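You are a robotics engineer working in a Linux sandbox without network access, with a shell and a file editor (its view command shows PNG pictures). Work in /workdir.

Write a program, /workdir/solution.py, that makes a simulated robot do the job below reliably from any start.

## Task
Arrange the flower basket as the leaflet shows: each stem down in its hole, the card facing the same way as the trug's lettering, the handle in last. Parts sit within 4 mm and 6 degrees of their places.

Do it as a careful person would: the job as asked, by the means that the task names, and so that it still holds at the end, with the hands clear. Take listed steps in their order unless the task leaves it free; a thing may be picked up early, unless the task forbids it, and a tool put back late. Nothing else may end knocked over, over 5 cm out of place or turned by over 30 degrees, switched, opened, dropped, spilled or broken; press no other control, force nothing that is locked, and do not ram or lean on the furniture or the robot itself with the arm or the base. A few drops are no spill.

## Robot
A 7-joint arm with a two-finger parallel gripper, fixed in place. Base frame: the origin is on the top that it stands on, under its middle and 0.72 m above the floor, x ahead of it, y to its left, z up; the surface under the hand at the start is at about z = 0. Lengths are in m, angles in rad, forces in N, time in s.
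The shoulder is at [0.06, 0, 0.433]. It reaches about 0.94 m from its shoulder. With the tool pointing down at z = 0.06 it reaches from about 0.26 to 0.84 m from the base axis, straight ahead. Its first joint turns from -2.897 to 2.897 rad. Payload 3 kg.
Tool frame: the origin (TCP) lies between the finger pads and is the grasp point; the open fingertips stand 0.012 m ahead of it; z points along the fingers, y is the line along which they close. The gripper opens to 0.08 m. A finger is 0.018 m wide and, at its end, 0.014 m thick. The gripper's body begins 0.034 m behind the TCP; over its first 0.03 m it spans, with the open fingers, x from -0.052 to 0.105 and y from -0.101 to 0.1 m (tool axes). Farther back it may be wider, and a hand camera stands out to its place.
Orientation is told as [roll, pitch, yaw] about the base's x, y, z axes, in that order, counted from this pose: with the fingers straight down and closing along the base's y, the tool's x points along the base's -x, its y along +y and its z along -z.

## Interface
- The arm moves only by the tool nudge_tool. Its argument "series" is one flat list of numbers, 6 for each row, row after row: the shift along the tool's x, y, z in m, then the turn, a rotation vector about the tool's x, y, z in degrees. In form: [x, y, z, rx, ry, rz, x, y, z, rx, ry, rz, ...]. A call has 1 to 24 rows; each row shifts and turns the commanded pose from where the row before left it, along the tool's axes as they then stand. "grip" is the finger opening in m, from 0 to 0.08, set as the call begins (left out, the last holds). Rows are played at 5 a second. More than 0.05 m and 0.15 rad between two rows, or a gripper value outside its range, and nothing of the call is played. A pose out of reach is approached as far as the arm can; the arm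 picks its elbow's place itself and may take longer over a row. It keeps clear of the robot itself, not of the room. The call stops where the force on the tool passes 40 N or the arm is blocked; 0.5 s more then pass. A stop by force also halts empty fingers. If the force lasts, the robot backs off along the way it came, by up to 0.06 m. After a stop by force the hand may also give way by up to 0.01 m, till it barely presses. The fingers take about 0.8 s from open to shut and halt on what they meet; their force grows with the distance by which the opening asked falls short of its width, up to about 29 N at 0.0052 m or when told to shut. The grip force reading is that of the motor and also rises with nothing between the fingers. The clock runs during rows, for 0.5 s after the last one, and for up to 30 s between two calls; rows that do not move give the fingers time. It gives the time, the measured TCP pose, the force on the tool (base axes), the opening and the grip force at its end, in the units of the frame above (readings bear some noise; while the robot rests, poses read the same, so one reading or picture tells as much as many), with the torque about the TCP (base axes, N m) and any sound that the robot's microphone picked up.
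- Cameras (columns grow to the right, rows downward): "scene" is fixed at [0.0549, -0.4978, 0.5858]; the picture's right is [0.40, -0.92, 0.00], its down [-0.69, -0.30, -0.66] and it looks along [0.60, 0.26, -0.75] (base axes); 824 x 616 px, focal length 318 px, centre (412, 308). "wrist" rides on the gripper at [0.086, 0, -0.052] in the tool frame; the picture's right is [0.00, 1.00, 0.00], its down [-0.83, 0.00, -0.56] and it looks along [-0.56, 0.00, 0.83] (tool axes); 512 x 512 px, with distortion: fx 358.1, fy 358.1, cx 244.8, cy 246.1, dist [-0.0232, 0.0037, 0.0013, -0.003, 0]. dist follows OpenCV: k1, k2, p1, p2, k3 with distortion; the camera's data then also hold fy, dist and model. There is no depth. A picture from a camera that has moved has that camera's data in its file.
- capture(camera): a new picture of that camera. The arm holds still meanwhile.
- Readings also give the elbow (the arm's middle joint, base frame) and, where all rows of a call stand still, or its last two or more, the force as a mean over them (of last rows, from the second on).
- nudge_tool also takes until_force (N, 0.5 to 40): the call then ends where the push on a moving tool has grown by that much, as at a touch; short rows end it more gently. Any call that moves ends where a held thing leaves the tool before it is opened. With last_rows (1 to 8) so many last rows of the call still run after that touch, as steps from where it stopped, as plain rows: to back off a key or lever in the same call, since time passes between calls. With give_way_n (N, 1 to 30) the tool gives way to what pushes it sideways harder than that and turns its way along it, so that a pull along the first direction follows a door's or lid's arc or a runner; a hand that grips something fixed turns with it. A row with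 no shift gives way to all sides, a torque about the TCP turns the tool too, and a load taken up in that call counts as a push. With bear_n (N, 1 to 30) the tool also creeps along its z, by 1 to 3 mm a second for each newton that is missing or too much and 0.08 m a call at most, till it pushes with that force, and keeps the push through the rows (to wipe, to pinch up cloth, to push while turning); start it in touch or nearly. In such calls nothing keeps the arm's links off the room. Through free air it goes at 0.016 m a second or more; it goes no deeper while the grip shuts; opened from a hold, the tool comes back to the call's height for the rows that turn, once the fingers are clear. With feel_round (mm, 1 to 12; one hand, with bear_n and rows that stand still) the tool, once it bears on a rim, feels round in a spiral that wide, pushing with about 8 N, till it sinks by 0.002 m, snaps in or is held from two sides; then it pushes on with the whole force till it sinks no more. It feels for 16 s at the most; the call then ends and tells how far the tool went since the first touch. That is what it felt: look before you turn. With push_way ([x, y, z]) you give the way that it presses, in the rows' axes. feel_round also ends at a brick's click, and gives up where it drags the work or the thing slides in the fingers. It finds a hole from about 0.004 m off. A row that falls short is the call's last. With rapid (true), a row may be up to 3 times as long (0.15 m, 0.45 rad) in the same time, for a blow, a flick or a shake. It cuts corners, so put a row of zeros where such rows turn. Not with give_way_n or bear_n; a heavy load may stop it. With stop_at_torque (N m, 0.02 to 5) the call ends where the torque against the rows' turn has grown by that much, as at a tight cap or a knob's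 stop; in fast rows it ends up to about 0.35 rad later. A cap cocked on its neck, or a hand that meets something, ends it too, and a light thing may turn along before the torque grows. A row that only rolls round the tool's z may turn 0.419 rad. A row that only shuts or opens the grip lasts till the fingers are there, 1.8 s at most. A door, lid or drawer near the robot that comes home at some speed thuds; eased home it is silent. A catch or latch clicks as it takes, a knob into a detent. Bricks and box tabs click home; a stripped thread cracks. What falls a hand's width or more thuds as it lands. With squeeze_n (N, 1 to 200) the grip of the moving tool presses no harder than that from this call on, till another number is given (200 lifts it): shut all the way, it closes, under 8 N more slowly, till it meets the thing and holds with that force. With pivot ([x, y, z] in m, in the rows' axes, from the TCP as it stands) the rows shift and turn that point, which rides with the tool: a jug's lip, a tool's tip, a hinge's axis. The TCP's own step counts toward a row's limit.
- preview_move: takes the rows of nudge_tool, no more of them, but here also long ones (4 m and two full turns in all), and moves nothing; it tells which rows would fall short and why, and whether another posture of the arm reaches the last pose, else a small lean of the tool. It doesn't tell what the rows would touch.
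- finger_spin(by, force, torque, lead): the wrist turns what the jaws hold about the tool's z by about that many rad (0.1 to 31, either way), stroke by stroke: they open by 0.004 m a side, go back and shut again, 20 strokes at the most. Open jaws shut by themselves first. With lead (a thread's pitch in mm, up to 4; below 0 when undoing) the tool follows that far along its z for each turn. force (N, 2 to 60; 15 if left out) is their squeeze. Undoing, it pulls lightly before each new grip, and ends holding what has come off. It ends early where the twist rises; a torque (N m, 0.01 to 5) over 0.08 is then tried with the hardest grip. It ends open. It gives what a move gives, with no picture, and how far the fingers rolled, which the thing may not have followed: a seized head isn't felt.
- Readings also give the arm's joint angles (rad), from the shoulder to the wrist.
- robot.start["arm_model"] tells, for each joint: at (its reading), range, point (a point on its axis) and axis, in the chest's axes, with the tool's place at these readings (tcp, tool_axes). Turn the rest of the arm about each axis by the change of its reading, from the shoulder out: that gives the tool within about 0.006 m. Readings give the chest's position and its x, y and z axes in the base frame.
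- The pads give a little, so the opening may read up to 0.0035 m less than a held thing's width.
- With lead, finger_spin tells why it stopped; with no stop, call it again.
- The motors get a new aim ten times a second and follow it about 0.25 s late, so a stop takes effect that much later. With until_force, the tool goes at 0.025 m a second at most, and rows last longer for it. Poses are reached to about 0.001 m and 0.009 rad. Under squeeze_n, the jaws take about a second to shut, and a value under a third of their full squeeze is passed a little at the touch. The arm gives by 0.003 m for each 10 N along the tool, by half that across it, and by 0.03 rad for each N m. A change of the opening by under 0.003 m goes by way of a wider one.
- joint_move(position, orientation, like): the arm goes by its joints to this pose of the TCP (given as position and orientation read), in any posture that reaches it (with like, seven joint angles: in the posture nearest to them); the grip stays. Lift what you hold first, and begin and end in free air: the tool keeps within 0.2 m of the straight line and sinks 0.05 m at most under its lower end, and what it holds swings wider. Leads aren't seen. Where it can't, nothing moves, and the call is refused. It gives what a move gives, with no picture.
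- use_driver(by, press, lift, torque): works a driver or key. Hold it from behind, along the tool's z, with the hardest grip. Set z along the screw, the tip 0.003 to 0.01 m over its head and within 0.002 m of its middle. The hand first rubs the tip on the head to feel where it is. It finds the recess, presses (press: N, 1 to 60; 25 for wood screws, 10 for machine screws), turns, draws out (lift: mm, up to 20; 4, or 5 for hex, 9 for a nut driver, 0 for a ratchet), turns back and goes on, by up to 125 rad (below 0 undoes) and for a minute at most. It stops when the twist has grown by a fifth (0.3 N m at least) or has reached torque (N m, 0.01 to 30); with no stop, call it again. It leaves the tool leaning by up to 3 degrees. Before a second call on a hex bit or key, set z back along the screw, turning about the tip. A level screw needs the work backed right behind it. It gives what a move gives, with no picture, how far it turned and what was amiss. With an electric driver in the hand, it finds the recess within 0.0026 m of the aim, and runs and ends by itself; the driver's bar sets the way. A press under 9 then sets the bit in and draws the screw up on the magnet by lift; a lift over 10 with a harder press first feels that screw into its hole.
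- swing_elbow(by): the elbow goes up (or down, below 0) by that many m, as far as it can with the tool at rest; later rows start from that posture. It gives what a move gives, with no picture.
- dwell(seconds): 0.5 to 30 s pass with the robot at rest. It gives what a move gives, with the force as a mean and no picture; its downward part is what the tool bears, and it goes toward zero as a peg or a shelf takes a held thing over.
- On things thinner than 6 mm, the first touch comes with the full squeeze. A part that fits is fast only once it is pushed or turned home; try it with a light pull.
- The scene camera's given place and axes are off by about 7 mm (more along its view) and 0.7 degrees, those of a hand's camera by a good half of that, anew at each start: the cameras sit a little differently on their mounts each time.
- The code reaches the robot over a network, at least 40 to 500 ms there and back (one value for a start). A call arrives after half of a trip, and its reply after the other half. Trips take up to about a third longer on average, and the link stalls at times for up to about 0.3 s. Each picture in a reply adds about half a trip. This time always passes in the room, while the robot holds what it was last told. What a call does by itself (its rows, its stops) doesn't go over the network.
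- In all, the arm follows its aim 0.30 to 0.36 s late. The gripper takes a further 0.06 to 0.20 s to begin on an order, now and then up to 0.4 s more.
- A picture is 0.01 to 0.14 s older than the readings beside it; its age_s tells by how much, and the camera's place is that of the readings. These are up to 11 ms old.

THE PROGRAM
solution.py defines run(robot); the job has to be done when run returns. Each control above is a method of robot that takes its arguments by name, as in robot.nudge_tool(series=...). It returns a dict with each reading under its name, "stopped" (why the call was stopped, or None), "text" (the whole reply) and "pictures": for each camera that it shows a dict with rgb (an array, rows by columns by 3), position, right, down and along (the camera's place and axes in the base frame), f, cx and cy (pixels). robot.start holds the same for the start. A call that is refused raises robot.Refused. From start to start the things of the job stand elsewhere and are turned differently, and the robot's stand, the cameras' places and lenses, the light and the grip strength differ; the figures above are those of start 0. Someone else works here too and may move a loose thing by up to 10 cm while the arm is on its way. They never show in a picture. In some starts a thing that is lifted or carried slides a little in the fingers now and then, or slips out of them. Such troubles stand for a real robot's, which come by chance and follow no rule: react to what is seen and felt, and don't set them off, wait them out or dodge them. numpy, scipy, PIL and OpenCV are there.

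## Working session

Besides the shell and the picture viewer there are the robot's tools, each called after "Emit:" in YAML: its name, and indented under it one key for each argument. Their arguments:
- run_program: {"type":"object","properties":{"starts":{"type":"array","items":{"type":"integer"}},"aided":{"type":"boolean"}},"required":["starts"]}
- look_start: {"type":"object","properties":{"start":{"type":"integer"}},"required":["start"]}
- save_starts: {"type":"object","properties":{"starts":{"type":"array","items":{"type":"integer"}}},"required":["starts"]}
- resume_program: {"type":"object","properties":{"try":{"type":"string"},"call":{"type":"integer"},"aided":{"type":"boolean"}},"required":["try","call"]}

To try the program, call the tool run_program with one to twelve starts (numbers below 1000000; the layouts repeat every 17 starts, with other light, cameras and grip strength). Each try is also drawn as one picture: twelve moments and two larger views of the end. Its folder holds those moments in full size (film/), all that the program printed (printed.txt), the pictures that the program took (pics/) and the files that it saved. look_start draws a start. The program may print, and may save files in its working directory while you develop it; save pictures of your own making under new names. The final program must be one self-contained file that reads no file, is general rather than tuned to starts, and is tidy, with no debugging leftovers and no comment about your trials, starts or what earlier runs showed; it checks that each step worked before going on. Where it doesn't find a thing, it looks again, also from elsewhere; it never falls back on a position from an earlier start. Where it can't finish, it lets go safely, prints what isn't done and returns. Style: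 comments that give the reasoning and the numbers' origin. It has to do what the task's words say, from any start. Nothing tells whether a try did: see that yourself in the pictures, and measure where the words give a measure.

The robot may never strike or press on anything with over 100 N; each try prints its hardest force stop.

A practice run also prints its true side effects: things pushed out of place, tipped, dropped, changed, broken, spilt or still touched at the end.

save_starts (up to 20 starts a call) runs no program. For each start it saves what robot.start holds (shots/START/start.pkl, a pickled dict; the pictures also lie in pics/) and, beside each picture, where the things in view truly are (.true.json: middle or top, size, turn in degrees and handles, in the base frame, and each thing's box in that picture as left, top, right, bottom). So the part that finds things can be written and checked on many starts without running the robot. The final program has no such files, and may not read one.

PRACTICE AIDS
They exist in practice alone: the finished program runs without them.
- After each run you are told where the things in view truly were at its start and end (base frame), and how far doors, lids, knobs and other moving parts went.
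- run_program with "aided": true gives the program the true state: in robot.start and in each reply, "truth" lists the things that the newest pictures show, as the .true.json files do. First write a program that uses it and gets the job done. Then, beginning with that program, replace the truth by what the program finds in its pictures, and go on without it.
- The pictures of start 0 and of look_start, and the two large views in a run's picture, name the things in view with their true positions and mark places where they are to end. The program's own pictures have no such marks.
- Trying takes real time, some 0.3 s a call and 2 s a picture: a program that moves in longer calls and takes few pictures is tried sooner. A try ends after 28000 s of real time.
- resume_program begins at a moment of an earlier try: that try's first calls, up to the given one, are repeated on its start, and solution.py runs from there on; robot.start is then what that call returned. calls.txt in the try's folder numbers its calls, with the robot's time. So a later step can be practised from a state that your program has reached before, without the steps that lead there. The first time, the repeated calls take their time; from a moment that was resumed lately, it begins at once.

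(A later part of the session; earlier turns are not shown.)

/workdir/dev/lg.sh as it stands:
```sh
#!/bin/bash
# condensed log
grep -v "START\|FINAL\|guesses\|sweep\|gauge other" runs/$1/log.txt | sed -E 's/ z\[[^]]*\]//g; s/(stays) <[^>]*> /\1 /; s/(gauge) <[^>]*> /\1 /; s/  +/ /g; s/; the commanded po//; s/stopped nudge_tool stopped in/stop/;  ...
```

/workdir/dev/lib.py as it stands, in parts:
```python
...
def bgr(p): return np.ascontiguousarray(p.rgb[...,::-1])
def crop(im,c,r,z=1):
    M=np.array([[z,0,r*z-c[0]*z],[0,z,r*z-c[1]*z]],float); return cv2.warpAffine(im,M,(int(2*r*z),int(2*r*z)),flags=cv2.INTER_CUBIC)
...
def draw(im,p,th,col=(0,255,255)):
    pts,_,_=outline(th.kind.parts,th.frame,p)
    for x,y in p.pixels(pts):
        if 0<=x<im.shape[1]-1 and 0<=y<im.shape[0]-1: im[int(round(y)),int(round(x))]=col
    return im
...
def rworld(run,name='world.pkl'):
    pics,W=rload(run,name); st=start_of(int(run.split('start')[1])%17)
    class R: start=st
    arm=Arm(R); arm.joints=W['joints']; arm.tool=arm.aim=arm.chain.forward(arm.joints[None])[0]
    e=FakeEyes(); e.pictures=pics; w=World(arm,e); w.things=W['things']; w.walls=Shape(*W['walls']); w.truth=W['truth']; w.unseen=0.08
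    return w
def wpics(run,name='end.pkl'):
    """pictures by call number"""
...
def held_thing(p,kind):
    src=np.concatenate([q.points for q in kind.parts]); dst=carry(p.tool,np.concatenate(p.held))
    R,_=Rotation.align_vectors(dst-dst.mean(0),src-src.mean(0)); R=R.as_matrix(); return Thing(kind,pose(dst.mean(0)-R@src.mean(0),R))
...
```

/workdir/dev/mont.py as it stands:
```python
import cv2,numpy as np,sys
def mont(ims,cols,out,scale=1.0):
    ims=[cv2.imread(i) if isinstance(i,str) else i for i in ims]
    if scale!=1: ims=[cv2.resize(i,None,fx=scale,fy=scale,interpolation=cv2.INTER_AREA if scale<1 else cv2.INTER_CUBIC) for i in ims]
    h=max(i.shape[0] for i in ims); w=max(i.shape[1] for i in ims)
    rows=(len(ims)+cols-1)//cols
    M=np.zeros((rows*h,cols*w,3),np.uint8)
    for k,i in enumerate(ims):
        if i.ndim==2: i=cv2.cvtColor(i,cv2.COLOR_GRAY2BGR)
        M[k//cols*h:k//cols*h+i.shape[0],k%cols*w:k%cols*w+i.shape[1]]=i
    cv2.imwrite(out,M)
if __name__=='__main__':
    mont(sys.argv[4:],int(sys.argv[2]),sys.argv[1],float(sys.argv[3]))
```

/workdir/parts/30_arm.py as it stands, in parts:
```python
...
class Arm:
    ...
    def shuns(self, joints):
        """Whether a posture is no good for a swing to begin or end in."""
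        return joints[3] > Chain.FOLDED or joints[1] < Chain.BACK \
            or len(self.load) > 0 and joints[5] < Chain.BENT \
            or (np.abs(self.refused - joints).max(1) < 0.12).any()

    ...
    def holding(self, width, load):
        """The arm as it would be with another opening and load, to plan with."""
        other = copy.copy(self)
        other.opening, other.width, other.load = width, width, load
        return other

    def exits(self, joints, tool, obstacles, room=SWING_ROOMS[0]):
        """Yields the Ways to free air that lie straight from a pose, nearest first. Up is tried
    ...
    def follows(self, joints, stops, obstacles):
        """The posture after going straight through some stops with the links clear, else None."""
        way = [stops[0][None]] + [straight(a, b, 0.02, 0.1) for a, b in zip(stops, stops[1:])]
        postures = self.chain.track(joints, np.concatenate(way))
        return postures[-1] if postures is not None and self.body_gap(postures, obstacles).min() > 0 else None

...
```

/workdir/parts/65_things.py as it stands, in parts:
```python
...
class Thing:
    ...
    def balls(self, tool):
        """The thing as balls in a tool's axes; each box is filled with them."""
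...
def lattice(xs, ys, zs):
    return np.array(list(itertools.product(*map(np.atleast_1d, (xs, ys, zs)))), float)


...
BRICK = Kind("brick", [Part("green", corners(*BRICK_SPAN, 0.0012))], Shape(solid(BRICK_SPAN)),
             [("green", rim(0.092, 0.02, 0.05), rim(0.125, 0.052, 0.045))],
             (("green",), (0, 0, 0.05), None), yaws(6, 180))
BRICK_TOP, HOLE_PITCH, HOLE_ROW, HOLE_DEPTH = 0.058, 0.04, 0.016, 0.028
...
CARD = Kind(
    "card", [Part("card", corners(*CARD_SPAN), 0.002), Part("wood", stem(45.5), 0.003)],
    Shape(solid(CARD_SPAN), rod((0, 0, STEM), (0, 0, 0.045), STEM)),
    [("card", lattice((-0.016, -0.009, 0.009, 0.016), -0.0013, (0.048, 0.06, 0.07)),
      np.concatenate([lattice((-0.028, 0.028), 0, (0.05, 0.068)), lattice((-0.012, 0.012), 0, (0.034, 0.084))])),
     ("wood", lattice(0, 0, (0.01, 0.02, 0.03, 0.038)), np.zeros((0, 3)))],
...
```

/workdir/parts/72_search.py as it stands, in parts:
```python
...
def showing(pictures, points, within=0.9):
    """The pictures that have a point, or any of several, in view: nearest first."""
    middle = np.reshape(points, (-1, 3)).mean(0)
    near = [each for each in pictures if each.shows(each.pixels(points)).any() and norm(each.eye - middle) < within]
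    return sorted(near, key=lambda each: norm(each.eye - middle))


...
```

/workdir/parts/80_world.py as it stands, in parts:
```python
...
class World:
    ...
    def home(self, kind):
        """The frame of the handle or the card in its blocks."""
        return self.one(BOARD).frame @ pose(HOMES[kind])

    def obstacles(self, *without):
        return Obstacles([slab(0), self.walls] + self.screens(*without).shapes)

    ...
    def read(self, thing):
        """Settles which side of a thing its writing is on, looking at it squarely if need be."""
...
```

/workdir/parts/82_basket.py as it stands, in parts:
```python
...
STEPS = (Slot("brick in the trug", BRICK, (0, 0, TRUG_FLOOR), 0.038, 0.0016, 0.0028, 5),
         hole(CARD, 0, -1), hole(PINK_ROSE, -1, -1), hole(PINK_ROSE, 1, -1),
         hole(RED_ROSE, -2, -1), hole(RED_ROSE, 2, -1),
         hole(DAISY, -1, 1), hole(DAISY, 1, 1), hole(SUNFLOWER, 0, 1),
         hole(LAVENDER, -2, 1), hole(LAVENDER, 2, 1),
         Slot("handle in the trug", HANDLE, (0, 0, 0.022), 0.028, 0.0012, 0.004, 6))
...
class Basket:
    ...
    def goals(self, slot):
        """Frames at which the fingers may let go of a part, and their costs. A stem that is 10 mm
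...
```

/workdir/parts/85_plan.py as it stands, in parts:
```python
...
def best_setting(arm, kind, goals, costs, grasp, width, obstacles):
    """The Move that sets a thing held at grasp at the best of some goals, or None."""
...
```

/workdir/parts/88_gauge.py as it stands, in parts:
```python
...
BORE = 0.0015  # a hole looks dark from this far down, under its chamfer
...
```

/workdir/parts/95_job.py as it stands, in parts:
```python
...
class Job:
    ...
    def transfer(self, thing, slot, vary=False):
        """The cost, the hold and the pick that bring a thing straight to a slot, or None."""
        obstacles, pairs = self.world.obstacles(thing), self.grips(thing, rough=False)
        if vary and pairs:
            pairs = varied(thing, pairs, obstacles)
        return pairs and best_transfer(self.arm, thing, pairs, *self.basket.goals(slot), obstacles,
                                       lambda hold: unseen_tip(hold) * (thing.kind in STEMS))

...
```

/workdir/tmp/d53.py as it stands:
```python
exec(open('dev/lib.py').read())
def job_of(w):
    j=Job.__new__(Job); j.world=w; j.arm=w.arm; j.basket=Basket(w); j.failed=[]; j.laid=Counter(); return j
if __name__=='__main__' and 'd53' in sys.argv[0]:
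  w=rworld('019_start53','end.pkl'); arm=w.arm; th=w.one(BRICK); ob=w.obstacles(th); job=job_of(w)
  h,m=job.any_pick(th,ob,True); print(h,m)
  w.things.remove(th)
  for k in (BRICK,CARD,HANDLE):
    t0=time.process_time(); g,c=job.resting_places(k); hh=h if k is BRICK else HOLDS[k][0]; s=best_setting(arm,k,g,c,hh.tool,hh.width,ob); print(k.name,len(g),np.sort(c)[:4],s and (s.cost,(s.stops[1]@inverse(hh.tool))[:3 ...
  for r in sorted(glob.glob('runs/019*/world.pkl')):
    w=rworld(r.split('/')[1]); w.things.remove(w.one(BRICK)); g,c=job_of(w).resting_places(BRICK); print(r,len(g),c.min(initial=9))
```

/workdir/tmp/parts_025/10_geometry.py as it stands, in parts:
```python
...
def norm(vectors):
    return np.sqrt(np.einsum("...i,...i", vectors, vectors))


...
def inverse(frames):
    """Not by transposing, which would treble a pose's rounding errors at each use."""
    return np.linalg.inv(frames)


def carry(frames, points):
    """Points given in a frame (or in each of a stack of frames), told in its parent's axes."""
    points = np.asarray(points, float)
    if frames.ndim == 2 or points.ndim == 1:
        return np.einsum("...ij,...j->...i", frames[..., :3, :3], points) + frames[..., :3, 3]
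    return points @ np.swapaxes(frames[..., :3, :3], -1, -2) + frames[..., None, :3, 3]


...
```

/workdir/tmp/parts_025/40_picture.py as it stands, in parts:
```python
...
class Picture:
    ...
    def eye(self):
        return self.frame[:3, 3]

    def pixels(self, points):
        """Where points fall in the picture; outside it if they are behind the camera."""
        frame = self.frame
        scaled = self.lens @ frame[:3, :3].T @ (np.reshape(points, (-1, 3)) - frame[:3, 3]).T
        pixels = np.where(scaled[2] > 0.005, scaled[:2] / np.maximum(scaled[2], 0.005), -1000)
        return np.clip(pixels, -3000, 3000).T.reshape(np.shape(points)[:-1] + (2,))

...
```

```bash
cd /workdir; for k in 0 5 1 8 83 3 13; do echo == $k; dev/lg.sh 027_start$k 150 | grep -v "rows \[\|went \[\|POSTURE\|follow\|big <\|stays <\|FALSE\|front <\|gauge rigid\|above <\|stop row\|inf None\|rose\|daisy" | sed -n '/EXP DROP/,$p' | head -17; done; echo; dev/lg.sh 027_start2 170 | grep -v "rows \[\|went \[\|POSTURE\|follow\|big <" | sed -n '/PLAN brick/,$p' | head -24
```

```text
== 0
[86|147|10] EXP DROP [ 0.0007 -0.0153 0.16 ]
[88|150|10] MISHAP the card slipped out
[109|177|14] settle <card [ 0.24 -0.444 0.079] err[-0.4 -2. 0.2] dtilt-1 dyaw-3.1> 2 0.651 0.778 [0.51 0.52 0.16]
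[109|177|14] EXP RESULT exp end
[110|180|14] cpu 13.8
== 5
[83|177|17] EXP DROP [ 0.0015 -0.0179 0.1601]
[85|180|17] MISHAP the card slipped out
[104|218|20] settle <card [0.121 0.386 0.08 ] err[-0.1 1. 1. ] dtilt2 dyaw3.5> 2 0.678 0.898 [0.62 0.03 0.2 ]
[104|218|22] PLAN card in hole 3 of the front row 0.0722 <card [0.121 0.386 0.08 ] err[-0.1 1. 1. ] dtilt2 dyaw3.5> 9/w40/z66/o58
[109|230|22] reached <card [0.121 0.386 0.08 ] err[-0.1 0.8 1. ] dtilt2 dyaw2.3> [-0.3 0.2 -0.7] [-0.2 0.8 -0.6]
[110|231|22] gripped 0.0394 0.04
[114|237|22] gauge <card [0.103 0.365 0.167] err[0.3 1. 1.6] dtilt0 dyaw0.1> [-0.2 -0.2 -0.6] [0.9 0.7 0.6] 0.0394
[123|252|22] felt <card [0.121 0.384 0.08 ] err[0. 1.1 1.3] dtilt-1 dyaw0.8> [ 0.9 -0.4] depth 26.7 of 0.028 [-0.1 -0.5 0.9] False True
[130|262|23] EXP RESULT exp end
[131|265|23] cpu 23.4
== 1
[164|367|30] EXP DROP [-0.0034 0.0142 0.1783]
[165|372|30] SOUND ['heard: thud']
[166|373|30] MISHAP the card slipped out
[184|407|34] settle <card [ 0.236 -0.047 0.005] err[-0.1 -0.6 0.6] dtilt-3 dyaw179.9> 2 0.95 0.995 [0.88 0.86 0.12]
[186|410|36] LAY ANEW <card [ 0.236 -0.047 0.005] err[-0.1 -0.6 0.6] dtilt-3 dyaw-0.1> -102/w40/z61/o59R 1.92
[194|435|38] reached <card [ 0.237 -0.046 0.004] err[ 1. -0.5 0.5] dtilt-3 dyaw-0.6> [0.5 0.7 8.5] [ 0.7 0. -0.2]
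[195|437|38] gripped 0.0395 0.04
[207|469|41] settle <card [ 0.536 -0.4 0.004] err[-0.1 -0.5 -0.1] dtilt-2 dyaw-0.1> 2 0.964 0.995 [0.89 0.88 0.13]
[207|469|41] PLAN card in hole 3 of the front row 3.97 <card [ 0.536 -0.4 0.004] err[-0.1 -0.5 -0.1] dtilt-2 dyaw-0.1> 75/w40/z61/o56
[214|486|42] reached <card [ 0.535 -0.401 0.004] err[-0.6 -1.4 -0.1] dtilt-2 dyaw0.1> [-0.3 -0.4 4.8] [-1.3 1. 4. ]
[215|488|42] gripped 0.0392 0.04
[219|500|45] gauge <card [ 0.349 -0.124 0.189] err[-0.4 -0. -0.7] dtilt-1 dyaw-0.1> [ 2.8 -0.3 0.4] [ 0.5 -0.5 -0.8] 0.0392
[228|520|45] felt <card [ 0.347 -0.009 0.079] err[ 0.4 -0.1 -0.2] dtilt-1 dyaw0.2> [ 1.4 -0.4] depth 28.2 of 0.028 [-0.3 -0.4 0.2] False False
[235|535|46] EXP RESULT exp end
[236|538|46] cpu 46.5
== 8
[89|172|16] EXP DROP [-0.0147 -0.0005 0.1914]
[91|178|16] MISHAP the card slipped out
[107|201|19] settle <card [0.249 0.19 0.004] err[-1. -1.1 0.1] dtilt-4 dyaw-179.3> 2 0.946 1 [0.89 0.89 0.18]
[107|201|20] LAY ANEW <card [0.249 0.19 0.004] err[-1. -1.1 0.1] dtilt-4 dyaw0.7> 96/w40/z61/o59R 1.6
[113|215|20] reached <card [0.249 0.19 0.004] err[-1.3 -1.4 0. ] dtilt-4 dyaw0.5> [0.5 0.7 6.1] [ 0. 0.3 -1. ]
[114|216|20] gripped 0.0457 0.04
[127|248|23] settle <card [0.049 0.625 0.004] err[-0. -0.6 -0.5] dtilt-1 dyaw-0.2> 2 0.965 0.909 [0.8 0.79]
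[127|248|24] PLAN card in hole 3 of the front row 3.46 <card [0.049 0.625 0.004] err[-0. -0.6 -0.5] dtilt-1 dyaw-0.2> 70/w40/z61/o56
[133|262|24] reached <card [0.049 0.626 0.003] err[ 0.2 0.2 -0.5] dtilt-1 dyaw0.1> [0.2 0.1 5.4] [-0.4 0.4 0. ]
[134|264|24] gripped 0.0389 0.04
[135|267|24] MISHAP there is no room to set the card down as it is held
[138|274|27] gauge <card [0.261 0.253 0.237] err[-0.6 -0.2 -0.8] dtilt2 dyaw0.2> [ 1. -0.3 0.1] [-0.2 2. -0.7] 0.0389
[146|288|27] felt <card [0.336 0.255 0.104] err[-0.9 -0.4 -0.7] dtilt-2 dyaw-0.2> [ 0.3 -1.2] depth 2.69 of 0.021 [-0.1 0.2 0.1] False True
[153|297|27] felt <card [0.337 0.252 0.106] err[-0.6 -0.8 -1.3] dtilt-2 dyaw-0.2> [-1.6 1.1] depth 1.27 of 0.021 [ 0.1 -0.7 1.4] False True
[161|309|27] felt <card [0.334 0.254 0.085] err[-0.8 -0.1 -1.6] dtilt-2 dyaw-0.4> [ 2. -0.2] depth 21.6 of 0.021 [-0.7 1. 0.2] False False
[163|312|29] PLAN card in hole 3 of the front row 0.16 <card [0.336 0.254 0.079] err[ 1.1 -0.5 -0. ] dtilt-2 dyaw-0.3> 16/w40/z66/o58
[170|329|29] reached <card [0.336 0.254 0.079] err[ 0.7 -0.2 0.1] dtilt-1 dyaw0.3> [-0.4 -1.3 1.5] [-0.4 -0.3 -0.2]
== 83
[150|290|24] EXP DROP [0.0004 0.0051 0.1936]
[151|295|24] SOUND ['heard: thud']
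[152|297|24] MISHAP the card slipped out
[166|328|28] settle <card [0.167 0.354 0.006] err[1.4 0.5 2.1] dtilt-0 dyaw-179.9> 2 0.952 0.995 [0.72 0.89 0.15]
[166|328|29] PLAN card in hole 3 of the front row 2.07 <card [0.167 0.354 0.006] err[1.4 0.5 2.1] dtilt-0 dyaw0.1> 83/w40/z61/o56
[172|343|30] reached <card [0.167 0.354 0.006] err[0.6 0.2 2.1] dtilt-0 dyaw-0.2> [-0. 0.4 8.4] [-0.2 0.3 0.3]
[173|345|30] gripped 0.0386 0.04
[176|350|30] REFUSED joint_move it found no way there; nothing moved {'position': array([0.282, 0.36 , 0.291]), 'orientation': array([-0. , -1.451, 0.
[180|366|34] gauge <card [0.291 0.359 0.258] err[-3.8 -0.4 -2. ] dtilt6 dyaw0.1> [ 1.8 -0.1 1.7] [0. 6.8 0.1] 0.0386
[180|366|34] MISHAP there is no room to set the card down as it is held
[182|371|36] gauge <card [0.293 0.245 0.197] err[-2.5 0.3 -1.7] dtilt-5 dyaw-0.0> [-0.7 -0. -0.3] [ 0.3 -2. 0.2] 0.0386
[190|387|36] felt <card [0.293 0.36 0.105] err[-2.2 0.9 -1.5] dtilt-5 dyaw0.1> [0.3 0.2] depth 1.53 of 0.021 [ 0. -0.6 1.4] False True
[197|398|36] felt <card [0.295 0.36 0.106] err[-2.3 0.5 -1.5] dtilt-5 dyaw0.2> [-1.8 0.3] depth 1.47 of 0.021 [0.3 1. 0.9] False True
[204|409|36] felt <card [0.294 0.361 0.105] err[-3.2 0.8 -1.6] dtilt-5 dyaw0.1> [-0.6 -1. ] depth 1.57 of 0.021 [0.9 0.8 0.4] False True
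[207|414|36] felt <card [0.289 0.362 0.105] err[-2.2 1.3 -1.4] dtilt-5 dyaw0.2> [ 4.6 -0.8] depth 2.39 of 0.021 [-0.2 0.3 0.8] False True
[212|423|36] felt <card [0.287 0.359 0.105] err[-2.6 0.4 -1.3] dtilt-5 dyaw0.1> [5.3 2.3] depth 2.29 of 0.021 [0. 1.2 0.1] False True
[220|437|36] felt <card [0.285 0.363 0.086] err[-2.9 0.7 -1.3] dtilt-5 dyaw0.2> [ 8.4 -0.5] depth 21.3 of 0.021 [ 0. -0.3 -0.6] False False
== 3
[90|220|15] EXP DROP [ 0.0037 -0.0173 0.1599]
[92|224|15] MISHAP the card slipped out
[109|262|19] settle <card [0.307 0.284 0.001] err[-1.2 -0.1 -2.3] dtilt-5 dyaw0.1> 2 0.95 0.914 [0.8 0.8 0.16]
[116|282|20] gripped 0.0174 0.04
[134|326|24] gripped 0.0013 0.004
[153|374|28] gripped 0.0013 0.004
[172|418|31] gripped 0.0123 0.013
[183|445|34] MISHAP the card is out of the hand's reach
[188|455|35] MISHAP the card is out of the hand's reach
[192|462|37] MISHAP the card is out of the hand's reach
[196|468|38] MISHAP the card is out of the hand's reach
[202|478|39] MISHAP the card is out of the hand's reach
[206|485|40] EXP RESULT a step failed too often
[207|487|40] cpu 40
== 13
[85|189|122] EXP DROP [ 0.1985 -0.2857 0.1638]
[86|223|122] SOUND ['heard: thud']
[87|224|122] MISHAP the card slipped out
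[128|309|130] settle <card [ 0.311 -0.187 0.008] err[-23.4 -32. -3.1] dtilt-8 dyaw-115.0> 2 0.621 0.181 [-0. 0.03 -0.12]
[169|418|139] settle <card [ 0.311 -0.187 0.008] err[-23.4 -32. -3.1] dtilt-8 dyaw-115.0> 2 0.621 0.181 [-0.01 0.03 -0.12]
[187|459|142] MISHAP no card was found
[303|734|169] MISHAP no card was found
[427|1034|195] EXP RESULT no card can be found
[428|1037|195] cpu 195

[44|75|5] PLAN brick in the trug 0.935 <brick [ 0.263 -0.148 0.037] err[-0.2 0.1 0. ] dtilt0 dyaw179.9> 0/w54/z54/o80
[51|92|6] stays <brick [ 0.263 -0.148 0.037] err[-0.1 -0. -0. ] dtilt0 dyaw179.9> 1 1 1 0.000274
[53|97|6] reached <brick [ 0.263 -0.148 0.037] err[-0.1 -0. -0. ] dtilt0 dyaw179.9> [0.2 0.2 0.2] [-0.5 0.3 0. ]
[54|99|6] gripped 0.0534 0.054
[58|117|11] stop row 6: the held thing left the toolse is now the measured one [0.3, 0.6, 0.3]
[58|117|11] SOUND ['heard: thud, thud']
[59|118|11] MISHAP the brick slipped out
[63|124|12] stays <handle [ 0.385 -0.156 0.109] err[-0.3 1.1 0.1] dtilt-0 dyaw-179.7> 2 0.488 1 0.0057
[67|132|13] settle <brick [ 0.583 -0.108 0.029] err[0.1 0. 0. ] dtilt0 dyaw-179.6> 2 0.955 1 [0.89 0.89 0.97 0.32 0.23 0.97 0.32 0.23]
[67|132|13] PLAN brick in the trug inf None None
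[67|132|14] PLAN brick in the trug inf None None
[67|132|14] MISHAP the brick is out of the hand's reach
[72|140|15] stays <brick [ 0.583 -0.108 0.029] err[0.1 0.4 0. ] dtilt0 dyaw-179.6> 2 0.961 1 0.000429
[72|140|15] PLAN brick in the trug inf None None
[72|140|16] PLAN brick in the trug inf None None
[72|140|16] MISHAP the brick is out of the hand's reach
[76|146|17] stays <brick [ 0.583 -0.108 0.029] err[0.1 0.4 0. ] dtilt0 dyaw-179.6> 2 0.965 1 5.19e-05
[76|146|17] PLAN brick in the trug inf None None
[76|146|17] PLAN brick in the trug inf None None
[76|146|18] MISHAP the brick is out of the hand's reach
[80|151|18] stays <brick [ 0.583 -0.108 0.029] err[0.1 0.3 0. ] dtilt0 dyaw-179.7> 2 0.974 1 0.000149
[80|151|19] PLAN brick in the trug inf None None
[80|151|19] PLAN brick in the trug inf None None
[80|151|20] MISHAP the brick is out of the hand's reach
```

```bash
cd /workdir; export OMP_NUM_THREADS=1; cat > tmp/k4.py <<'E'
exec(open('dev/lib.py').read())
ims=[]
for run,name in (('027_start13','card'),('027_start3','card'),('027_start4','card'),('027_start2','brick')):
    P,W=wpics(run); t=[t for t in W['truth'] if name in t['name']][0]; c=np.array(t['centre']); print(run,t['centre'],t['tilt'])
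    ps=[p for p in P.values() if any(name in u['name'] and norm(c-u['centre'])<0.003 for u in p.truth)]
    for p in showing(ps,c)[:2]: ims.append(crop(bgr(p),p.pixels(c),150,1.1))
mont(ims,4,'tmp/a.png')
E
python3 -W ignore tmp/k4.py
```

```text
027_start13 [0.334, -0.155, 0.011] 90
027_start3 [0.308, 0.284, 0.003] 90
027_start4 [0.539, -0.099, 0.079] 3
027_start2 [0.583, -0.108, 0.029] 0
```

View /workdir/tmp/a.png

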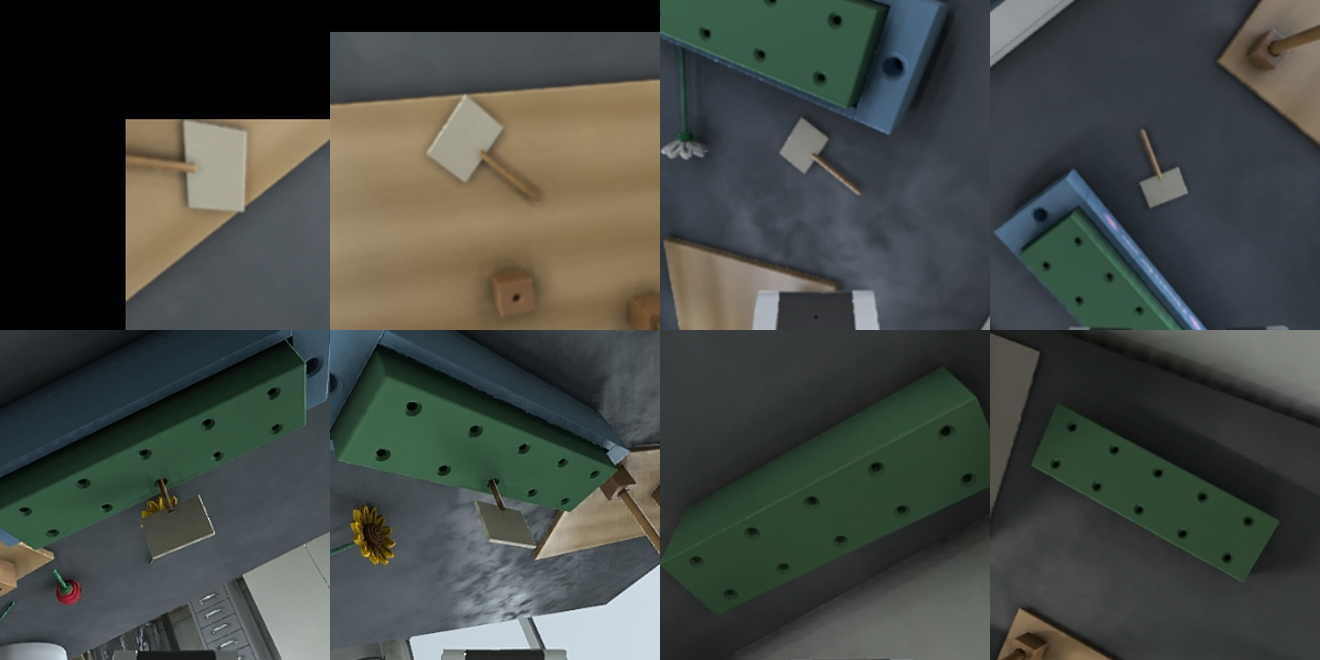

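```bash
cd /workdir; dev/lg.sh 027_start13 190 | sed -n '/PLAN card/,/EXP DROP/p' | head -30; echo; dev/lg.sh 027_start1 190 | sed -n '/PLAN brick/,/PLAN card/p' | grep -v "rows \[\|stays" | head -30; echo;  dev/lg.sh 027_start2 190 | sed -n '/PLAN brick/,/slipped/p' | head -12; sed -n 56,60p runs/027_start2/calls.txt | cut -c1-200
```

```text
[73|153|10] PLAN card in hole 3 of the front row 0.683 <card [ 0.409 -0.188 0.045] err[-0.8 0.7 -0. ] dtilt-1 dyaw0.3> 9/w40/z66/o58
[74|156|10] rows [-0.5386 0.3264 -0.0118 2.8056 -0.1787 -0.1569 0.0607]
[74|156|10] rows [-0.5279 0.3276 -0.0399 2.8023 -0.2546 -0.1567 0.1216]
[74|156|10] rows [-0.5378 0.3265 -0.0139 2.8054 -0.1843 -0.1569 0.0652]
[74|156|11] rows [-0.5206 0.3286 -0.0594 2.7993 -0.3088 -0.1564 0.1652]
[74|156|11] rows [-0.5242 0.3281 -0.0497 2.8009 -0.2815 -0.1566 0.1432]
[74|156|11] rows [-0.5463 0.3259 0.008 2.8073 -0.1263 -0.157 0.0189]
[74|156|11] rows [-0.5152 0.3296 -0.0744 2.7964 -0.3517 -0.1562 0.1999]
[74|156|11] rows [-0.536 0.3267 -0.0186 2.805 -0.1966 -0.1569 0.0751]
[74|156|11] rows [-0.5271 0.3277 -0.0421 2.802 -0.2605 -0.1566 0.1263]
[74|156|12] rows [-0.5112 0.3305 -0.0859 2.7939 -0.3854 -0.156 0.2272]
[78|177|13] went [3, 'S', 4] True [-0.492 0.339 -0.106 2.784 -0.426 -0.155 0.271]
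[79|177|13] stays <card [ 0.409 -0.189 0.045] err[-0.7 0.3 -0. ] dtilt-1 dyaw0.6> 1 0.595 0.806 0.000762
[81|182|13] reached <card [ 0.409 -0.189 0.045] err[-0.7 0.3 -0. ] dtilt-1 dyaw0.6> [-0.2 -0.8 -0.2] [-0.2 -1. 0.3]
[82|184|13] gripped 0.0394 0.04
[84|189|14] rows [ 0.2905 0.0599 0.4047 2.9127 0.9401 0.0536 -1.377 ]
[84|189|14] rows [-0.4752 0.0896 1.0795 2.9621 0.5482 0.002 -1.0845]
[84|189|14] rows [ 0.3529 0.0592 0.3452 2.9105 0.9543 0.0568 -1.3877]
[84|189|14] rows [-0.3913 0.0839 1.0183 2.9529 0.6379 0.0093 -1.1506]
[84|189|14] rows [-0.3359 0.0805 0.9742 2.9476 0.6844 0.0139 -1.1851]
[84|189|14] rows [-0.3839 0.0834 1.0125 2.9521 0.6447 0.0099 -1.1556]
[84|189|15] rows [-0.3912 0.0839 1.0182 2.9529 0.638 0.0093 -1.1507]
[84|189|15] rows [-0.3364 0.0805 0.9746 2.9476 0.6841 0.0138 -1.1849]
[84|189|15] rows [-0.3936 0.084 1.0201 2.9531 0.6358 0.0091 -1.1491]
[84|189|15] rows [-0.4083 0.085 1.0313 2.9546 0.6219 0.0079 -1.1388]
[84|189|15] rows [-0.4169 0.0855 1.0378 2.9555 0.6135 0.0071 -1.1325]
[84|189|15] rows [-0.3707 0.0826 1.0022 2.9508 0.6562 0.011 -1.1642]
[84|189|27] rows [ 0.2905 0.0599 0.4047 2.9127 0.9401 0.0536 -1.377 ]
[84|189|27] rows [-0.4752 0.0896 1.0795 2.9621 0.5482 0.002 -1.0845]
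[84|189|27] rows [ 0.3529 0.0592 0.3452 2.9105 0.9543 0.0568 -1.3877]

[41|86|4] PLAN brick in the trug 0.503 <brick [ 0.618 -0.2 0.037] err[-0.6 0.2 -0. ] dtilt0 dyaw-0.1> 0/w54/z54/o80
[45|95|4] went [0, 'S', 1] True [-0.276 0.654 -0.066 2.016 0.093 0.475 0.866]
[48|101|4] reached <brick [ 0.619 -0.2 0.037] err[-0.3 0.4 -0. ] dtilt0 dyaw-0.0> [ 0.5 0.5 -0.3] [-0.3 0.1 0.2]
[49|103|4] gripped 0.0537 0.054
[53|116|5] went [0, 'S', 1] True [ 0.913 0.243 -0.48 2.901 1.328 0.115 0.005]
[54|116|6] gauge rigid 0.922 0.922
[54|116|6] holes 6 -5.06 1.4
[54|116|6] gauge <brick [0.337 0.025 0.11 ] err[ 0.2 -1.2 -0.6] dtilt0 dyaw-179.7> [-1.4 -0. -0.1] [ 0.1 -0. -0.1] 0.0537
[55|118|6] went [1] True [ 0.843 0.37 -0.499 2.794 1.44 0.176 -0.18 ]
[61|126|6] above <brick [0.363 0.002 0.084] err[ 0.6 -0.7 0.4] dtilt0 dyaw180.0>
[63|132|6] stop row 10: touch [0.6, -0.9, 1.1]
[63|132|6] felt <brick [0.363 0.002 0.059] err[ 2.7 -3.6 -0.5] dtilt-11 dyaw179.9> [-0.2 0.2] depth 19.5 of 0.038 [ 0.6 -0.9 1.1] False True
[66|140|7] went [5] True [ 1.119 -0.407 -0.974 2.485 -0.101 1.319 1.019]
[68|144|7] went [1] True [ 0.944 -0.52 -1.056 2.527 -0.239 1.504 0.897]
[71|149|8] went [0, 'S', 0] True [ 0.145 0.14 -0.478 2.066 0.227 1.532 0.218]
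[73|153|9] went [1] True [ 0.393 -0.382 -0.175 2.628 0.14 1.456 0.316]
[76|160|10] went [0, 'S', 1] True [ 0.92 0.248 -0.466 2.894 1.361 0.113 -0.007]
[77|160|10] gauge rigid 1 1
[77|160|10] holes 8 -5.72 4.6
[77|160|10] gauge <brick [0.337 0.03 0.11 ] err[ 2.5 -3.7 -0.4] dtilt0 dyaw-179.8> [-4.3 -0.2 0.5] [ 0.5 11.4 0.1] 0.0538
[81|178|12] went [2, 'S', 'S', 2] True [-1.155 0.471 0.792 2.791 -0.911 0.305 -1.735]
[87|185|12] above <brick [0.363 0.002 0.085] err[-2.2 4.2 0.7] dtilt0 dyaw-179.9>
[88|188|12] stop row 8: touchs [0.7, 0.1, -0.3]
[88|188|12] felt <brick [0.362 0.002 0.078] err[-3.1 4. 0.3] dtilt-1 dyaw-179.9> [ 0.3 -0.9] depth 0.706 of 0.038 [ 0.7 0.1 -0.3] False True
[94|196|12] above <brick [0.362 0.005 0.083] err[-3.1 4.1 0.1] dtilt-1 dyaw-180.0>
[96|201|12] stop row 10: touch [0.2, 2.1, 0.3]
[96|201|12] felt <brick [0.361 0.004 0.06 ] err[-5.6 6.9 -0.6] dtilt-11 dyaw-180.0> [-1.6 -0.2] depth 18.6 of 0.038 [0.2 2.1 0.3] False True
[102|219|13] went [1, 'S', 'S', 1] True [-0.433 -0.279 0.346 2.642 0.007 0.702 -2.634]
[104|223|14] went [1] True [-0.663 -0.377 0.45 2.704 -0.209 0.876 -2.185]
[107|228|14] went [1] True [-0.487 -0.759 1.075 2.606 0.295 1.508 -0.759]

[44|75|5] PLAN brick in the trug 0.935 <brick [ 0.263 -0.148 0.037] err[-0.2 0.1 0. ] dtilt0 dyaw179.9> 0/w54/z54/o80
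[50|92|6] went [1, 'S', 'S', 2] True [ 0.021 0.29 -0.274 2.873 1.721 0.079 -0.319]
[51|92|6] stays <brick [ 0.263 -0.148 0.037] err[-0.1 -0. -0. ] dtilt0 dyaw179.9> 1 1 1 0.000274
[53|97|6] reached <brick [ 0.263 -0.148 0.037] err[-0.1 -0. -0. ] dtilt0 dyaw179.9> [0.2 0.2 0.2] [-0.5 0.3 0. ]
[54|99|6] gripped 0.0534 0.054
[56|104|9] rows [ 0.7662 0.2033 -0.168 2.7769 0.2041 0.1675 1.9212]
[56|104|10] rows [ 0.7362 0.202 -0.1448 2.7779 0.1761 0.1662 1.9414]
[56|104|10] rows [ 0.8026 0.2051 -0.1962 2.7756 0.2379 0.1694 1.8966]
[56|104|10] rows [ 0.7529 0.2027 -0.1577 2.7774 0.1917 0.1669 1.9301]
[58|117|11] stop row 6: the held thing left the toolse is now the measured one [0.3, 0.6, 0.3]
[58|117|11] SOUND ['heard: thud, thud']
[58|117|11] went [7, 'S', 5] False [-0.087 -0.401 -0.466 2.36 0.833 1.154 0.813]
56 104.3 s nudge_tool
57 114.3 s nudge_tool
58 117.0 s nudge_tool
59 118.0 s nudge_tool
60 120.6 s nudge_tool
```

```bash
cd /workdir; export OMP_NUM_THREADS=1; grep "no route" runs/027_start13/log.txt | head -5; grep -c "no route" runs/025_*/log.txt | paste -s; cat > tmp/k5.py <<'E'
exec(open('tmp/d53.py').read())
P,W=wpics('027_start13'); w=rworld('027_start13','end.pkl'); arm=w.arm; job=job_of(w)
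card=Thing(CARD,w.home(CARD)); w.things.append(card)
def note(*a):
    if a[0]!='rows': print(*a)
cost,hold,pick=job.transfer(card,STEPS[1]); print(cost,pick.cost,pick.joints,pick.stops[1][:3,2])
w.things.remove(card); ob=w.obstacles()
mv=best_setting(arm,CARD,*job.basket.goals(STEPS[1]),hold.tool,hold.width,ob); print(mv.cost,mv.joints,mv.stops[1][:3,2],arm.follows(mv.joints,mv.stops,ob))
a=arm.holding(0.04,Thing(CARD,np.eye(4)).balls(hold.tool))
for m in pick,mv:
  for way in a.exits(m.joints,m.stops[0],ob): print(way.length,way.joints,a.shuns(way.joints),a.follows(way.joints,way.stops[::-1],ob),a.follows(way.joints,way.stops[::-1]+m.stops[1:],ob))
E
python3 -W ignore tmp/k5.py; cat > tmp/k6.py <<'E'
exec(open('dev/lib.py').read())
ims=[]
for run,c,k in (('027_start1',54,BRICK),('027_start1',77,BRICK),('027_start83',180,CARD)):
    P,W=wpics(run); p=P[c]; nxt=P[min(x for x in P if x>c)]
    im=draw(bgr(p).copy(),p,held_thing(p,k)); th=Thing(k,p.tool@inverse(nxt.tool)@held_thing(nxt,k).frame); draw(im,p,th,(0,0,255))
    if k is BRICK:
        for x,y in p.pixels(carry(th.frame,lattice(HOLE_PITCH*np.arange(-2,3),(-HOLE_ROW,HOLE_ROW),BRICK_TOP-BORE))): cv2.circle(im,(int(x),int(y)),2,(0,0,255),-1)
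    ims.append(im)
mont(ims,3,'tmp/a.png')
E
python3 -W ignore tmp/k6.py
```

```text
[84|189|40] no route [-0.595  0.166  0.002  2.899 -0.447 -0.087  0.279] [ 1.3775  0.0836 -0.6426  2.8792  1.1485  0.1208 -1.5311]
[84|189|67] no route [-0.595  0.166  0.002  2.899 -0.447 -0.087  0.279] [ 1.3775  0.0836 -0.6426  2.8792  1.1485  0.1208 -1.5311]
[84|189|91] no route [-0.595  0.166  0.002  2.899 -0.447 -0.087  0.279] [ 1.3775  0.0836 -0.6426  2.8792  1.1485  0.1208 -1.5311]
[84|189|120] no route [-0.595  0.166  0.002  2.899 -0.447 -0.087  0.279] [ 1.3775  0.0836 -0.6426  2.8792  1.1485  0.1208 -1.5311]
runs/025_start73/log.txt:0	runs/025_start74/log.txt:0	runs/025_start75/log.txt:0	runs/025_start76/log.txt:0	runs/025_start77/log.txt:1	runs/025_start78/log.txt:0	runs/025_start79/log.txt:0	runs/025_start80/log.txt:0	runs/025_start81/log.txt:0	runs/025_start82/log.txt:0	runs/025_start83/log.txt:0	runs/025_start84/log.txt:0
0.7757653235997235 0.34833934287256696 [ 0.4251  0.4589 -0.6457  2.6119  1.5784  0.2259 -1.276 ] [ 0.142  -0.0657 -0.9877]
0.4274259807271565 [ 1.401   0.1515 -0.5372  2.8629  1.6082  0.1173 -1.8568] [ 0.0664  0.1416 -0.9877] [ 1.3735  0.2137 -0.5153  2.831   1.7698  0.1473 -2.0169]
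0.07 [ 0.8253  0.1481 -1.1458  2.8054  0.7773  0.1644 -0.6339] True [ 0.22    0.4059 -0.4518  2.6129  1.53    0.1351 -1.2719] [ 0.1638  0.5121 -0.3973  2.5247  1.6719  0.1511 -1.4004]
0.14 [ 1.5182  0.1248 -1.4651  2.9326  0.7181  0.0755 -0.2172] True None None
0.22 [ 2.1841  0.4352 -1.8431  2.9233  0.9668  0.3782 -0.1411] True None None
0.32 [ 2.4556  0.7093 -1.9112  2.8581  0.9428  0.6837  0.129 ] True None None
0.07 [ 1.3823  0.0457 -0.7556  2.8697  0.8188  0.1465 -1.3087] True [ 1.3748  0.1493 -0.5118  2.8627  1.607   0.1131 -1.8573] [ 1.346   0.2109 -0.4892  2.8301  1.7708  0.1414 -2.0206]
0.14 [ 1.347   0.0276 -0.8906  2.7444  0.4414  0.2823 -1.0928] True [ 1.3816  0.1498 -0.5184  2.8628  1.6073  0.1141 -1.8572] [ 1.3531  0.2116 -0.496   2.8303  1.7705  0.1429 -2.0197]
0.22 [ 1.5217  0.1515 -0.8313  2.4889  0.4251  0.4404 -0.8037] False [ 1.3583  0.1479 -0.4958  2.8627  1.6063  0.1105 -1.8577] [ 1.3287  0.2092 -0.4727  2.8295  1.7715  0.1378 -2.023 ]
0.32 [ 1.4546  0.3097 -0.7944  2.1621  0.4715  0.6667 -0.7918] False [ 1.3628  0.1483 -0.5001  2.8627  1.6064  0.1112 -1.8576] [ 1.3333  0.2096 -0.4771  2.8297  1.7713  0.1387 -2.0224]
```

View /workdir/tmp/a.png

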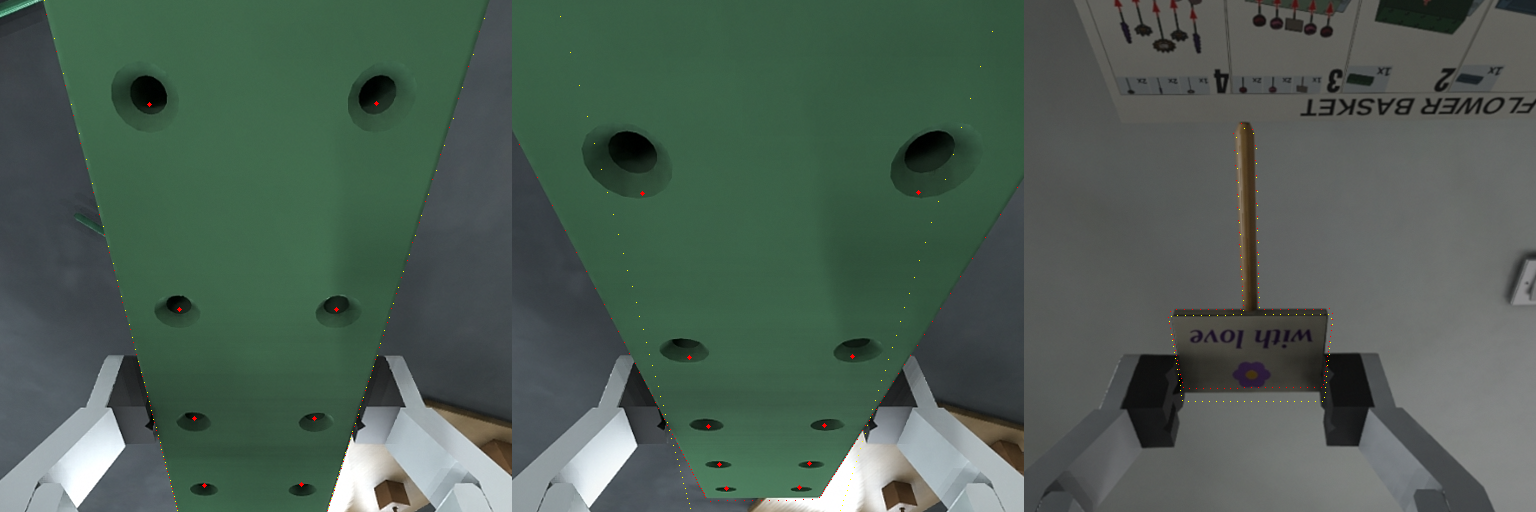

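```bash
cd /workdir; wc -l parts/*; cat dev/mk.sh; cat dev/ed.py
```

```text
    14 parts/00_head.py
   116 parts/10_geometry.py
   159 parts/20_clearance.py
   436 parts/30_arm.py
   116 parts/40_picture.py
    44 parts/50_table.py
    53 parts/60_look.py
   222 parts/65_things.py
   131 parts/70_fit.py
   172 parts/72_search.py
    47 parts/75_room.py
   390 parts/80_world.py
   100 parts/82_basket.py
   318 parts/85_plan.py
   100 parts/88_gauge.py
   243 parts/90_hand.py
   218 parts/95_job.py
    13 parts/99_run.py
  2892 total
#!/bin/bash
# usage: mk.sh [extra files]  -> solution.py from parts + extras
cd /workdir; cat parts/*.py "$@" > solution.py; python3 -c "import ast;ast.parse(open('solution.py').read())" && wc -l solution.py
def sub(f,a,b,n=1):
    f=f if '/' in f else '/workdir/parts/'+f
    s=open(f).read(); assert a in s,(f,a); open(f,'w').write(s.replace(a,b) if n==0 else s.replace(a,b,n))
def between(f,a,b,new):
    f=f if '/' in f else '/workdir/parts/'+f
    s=open(f).read(); i=s.index(a); j=len(s) if b is None else s.index(b,i); open(f,'w').write(s[:i]+new+s[j:])
```

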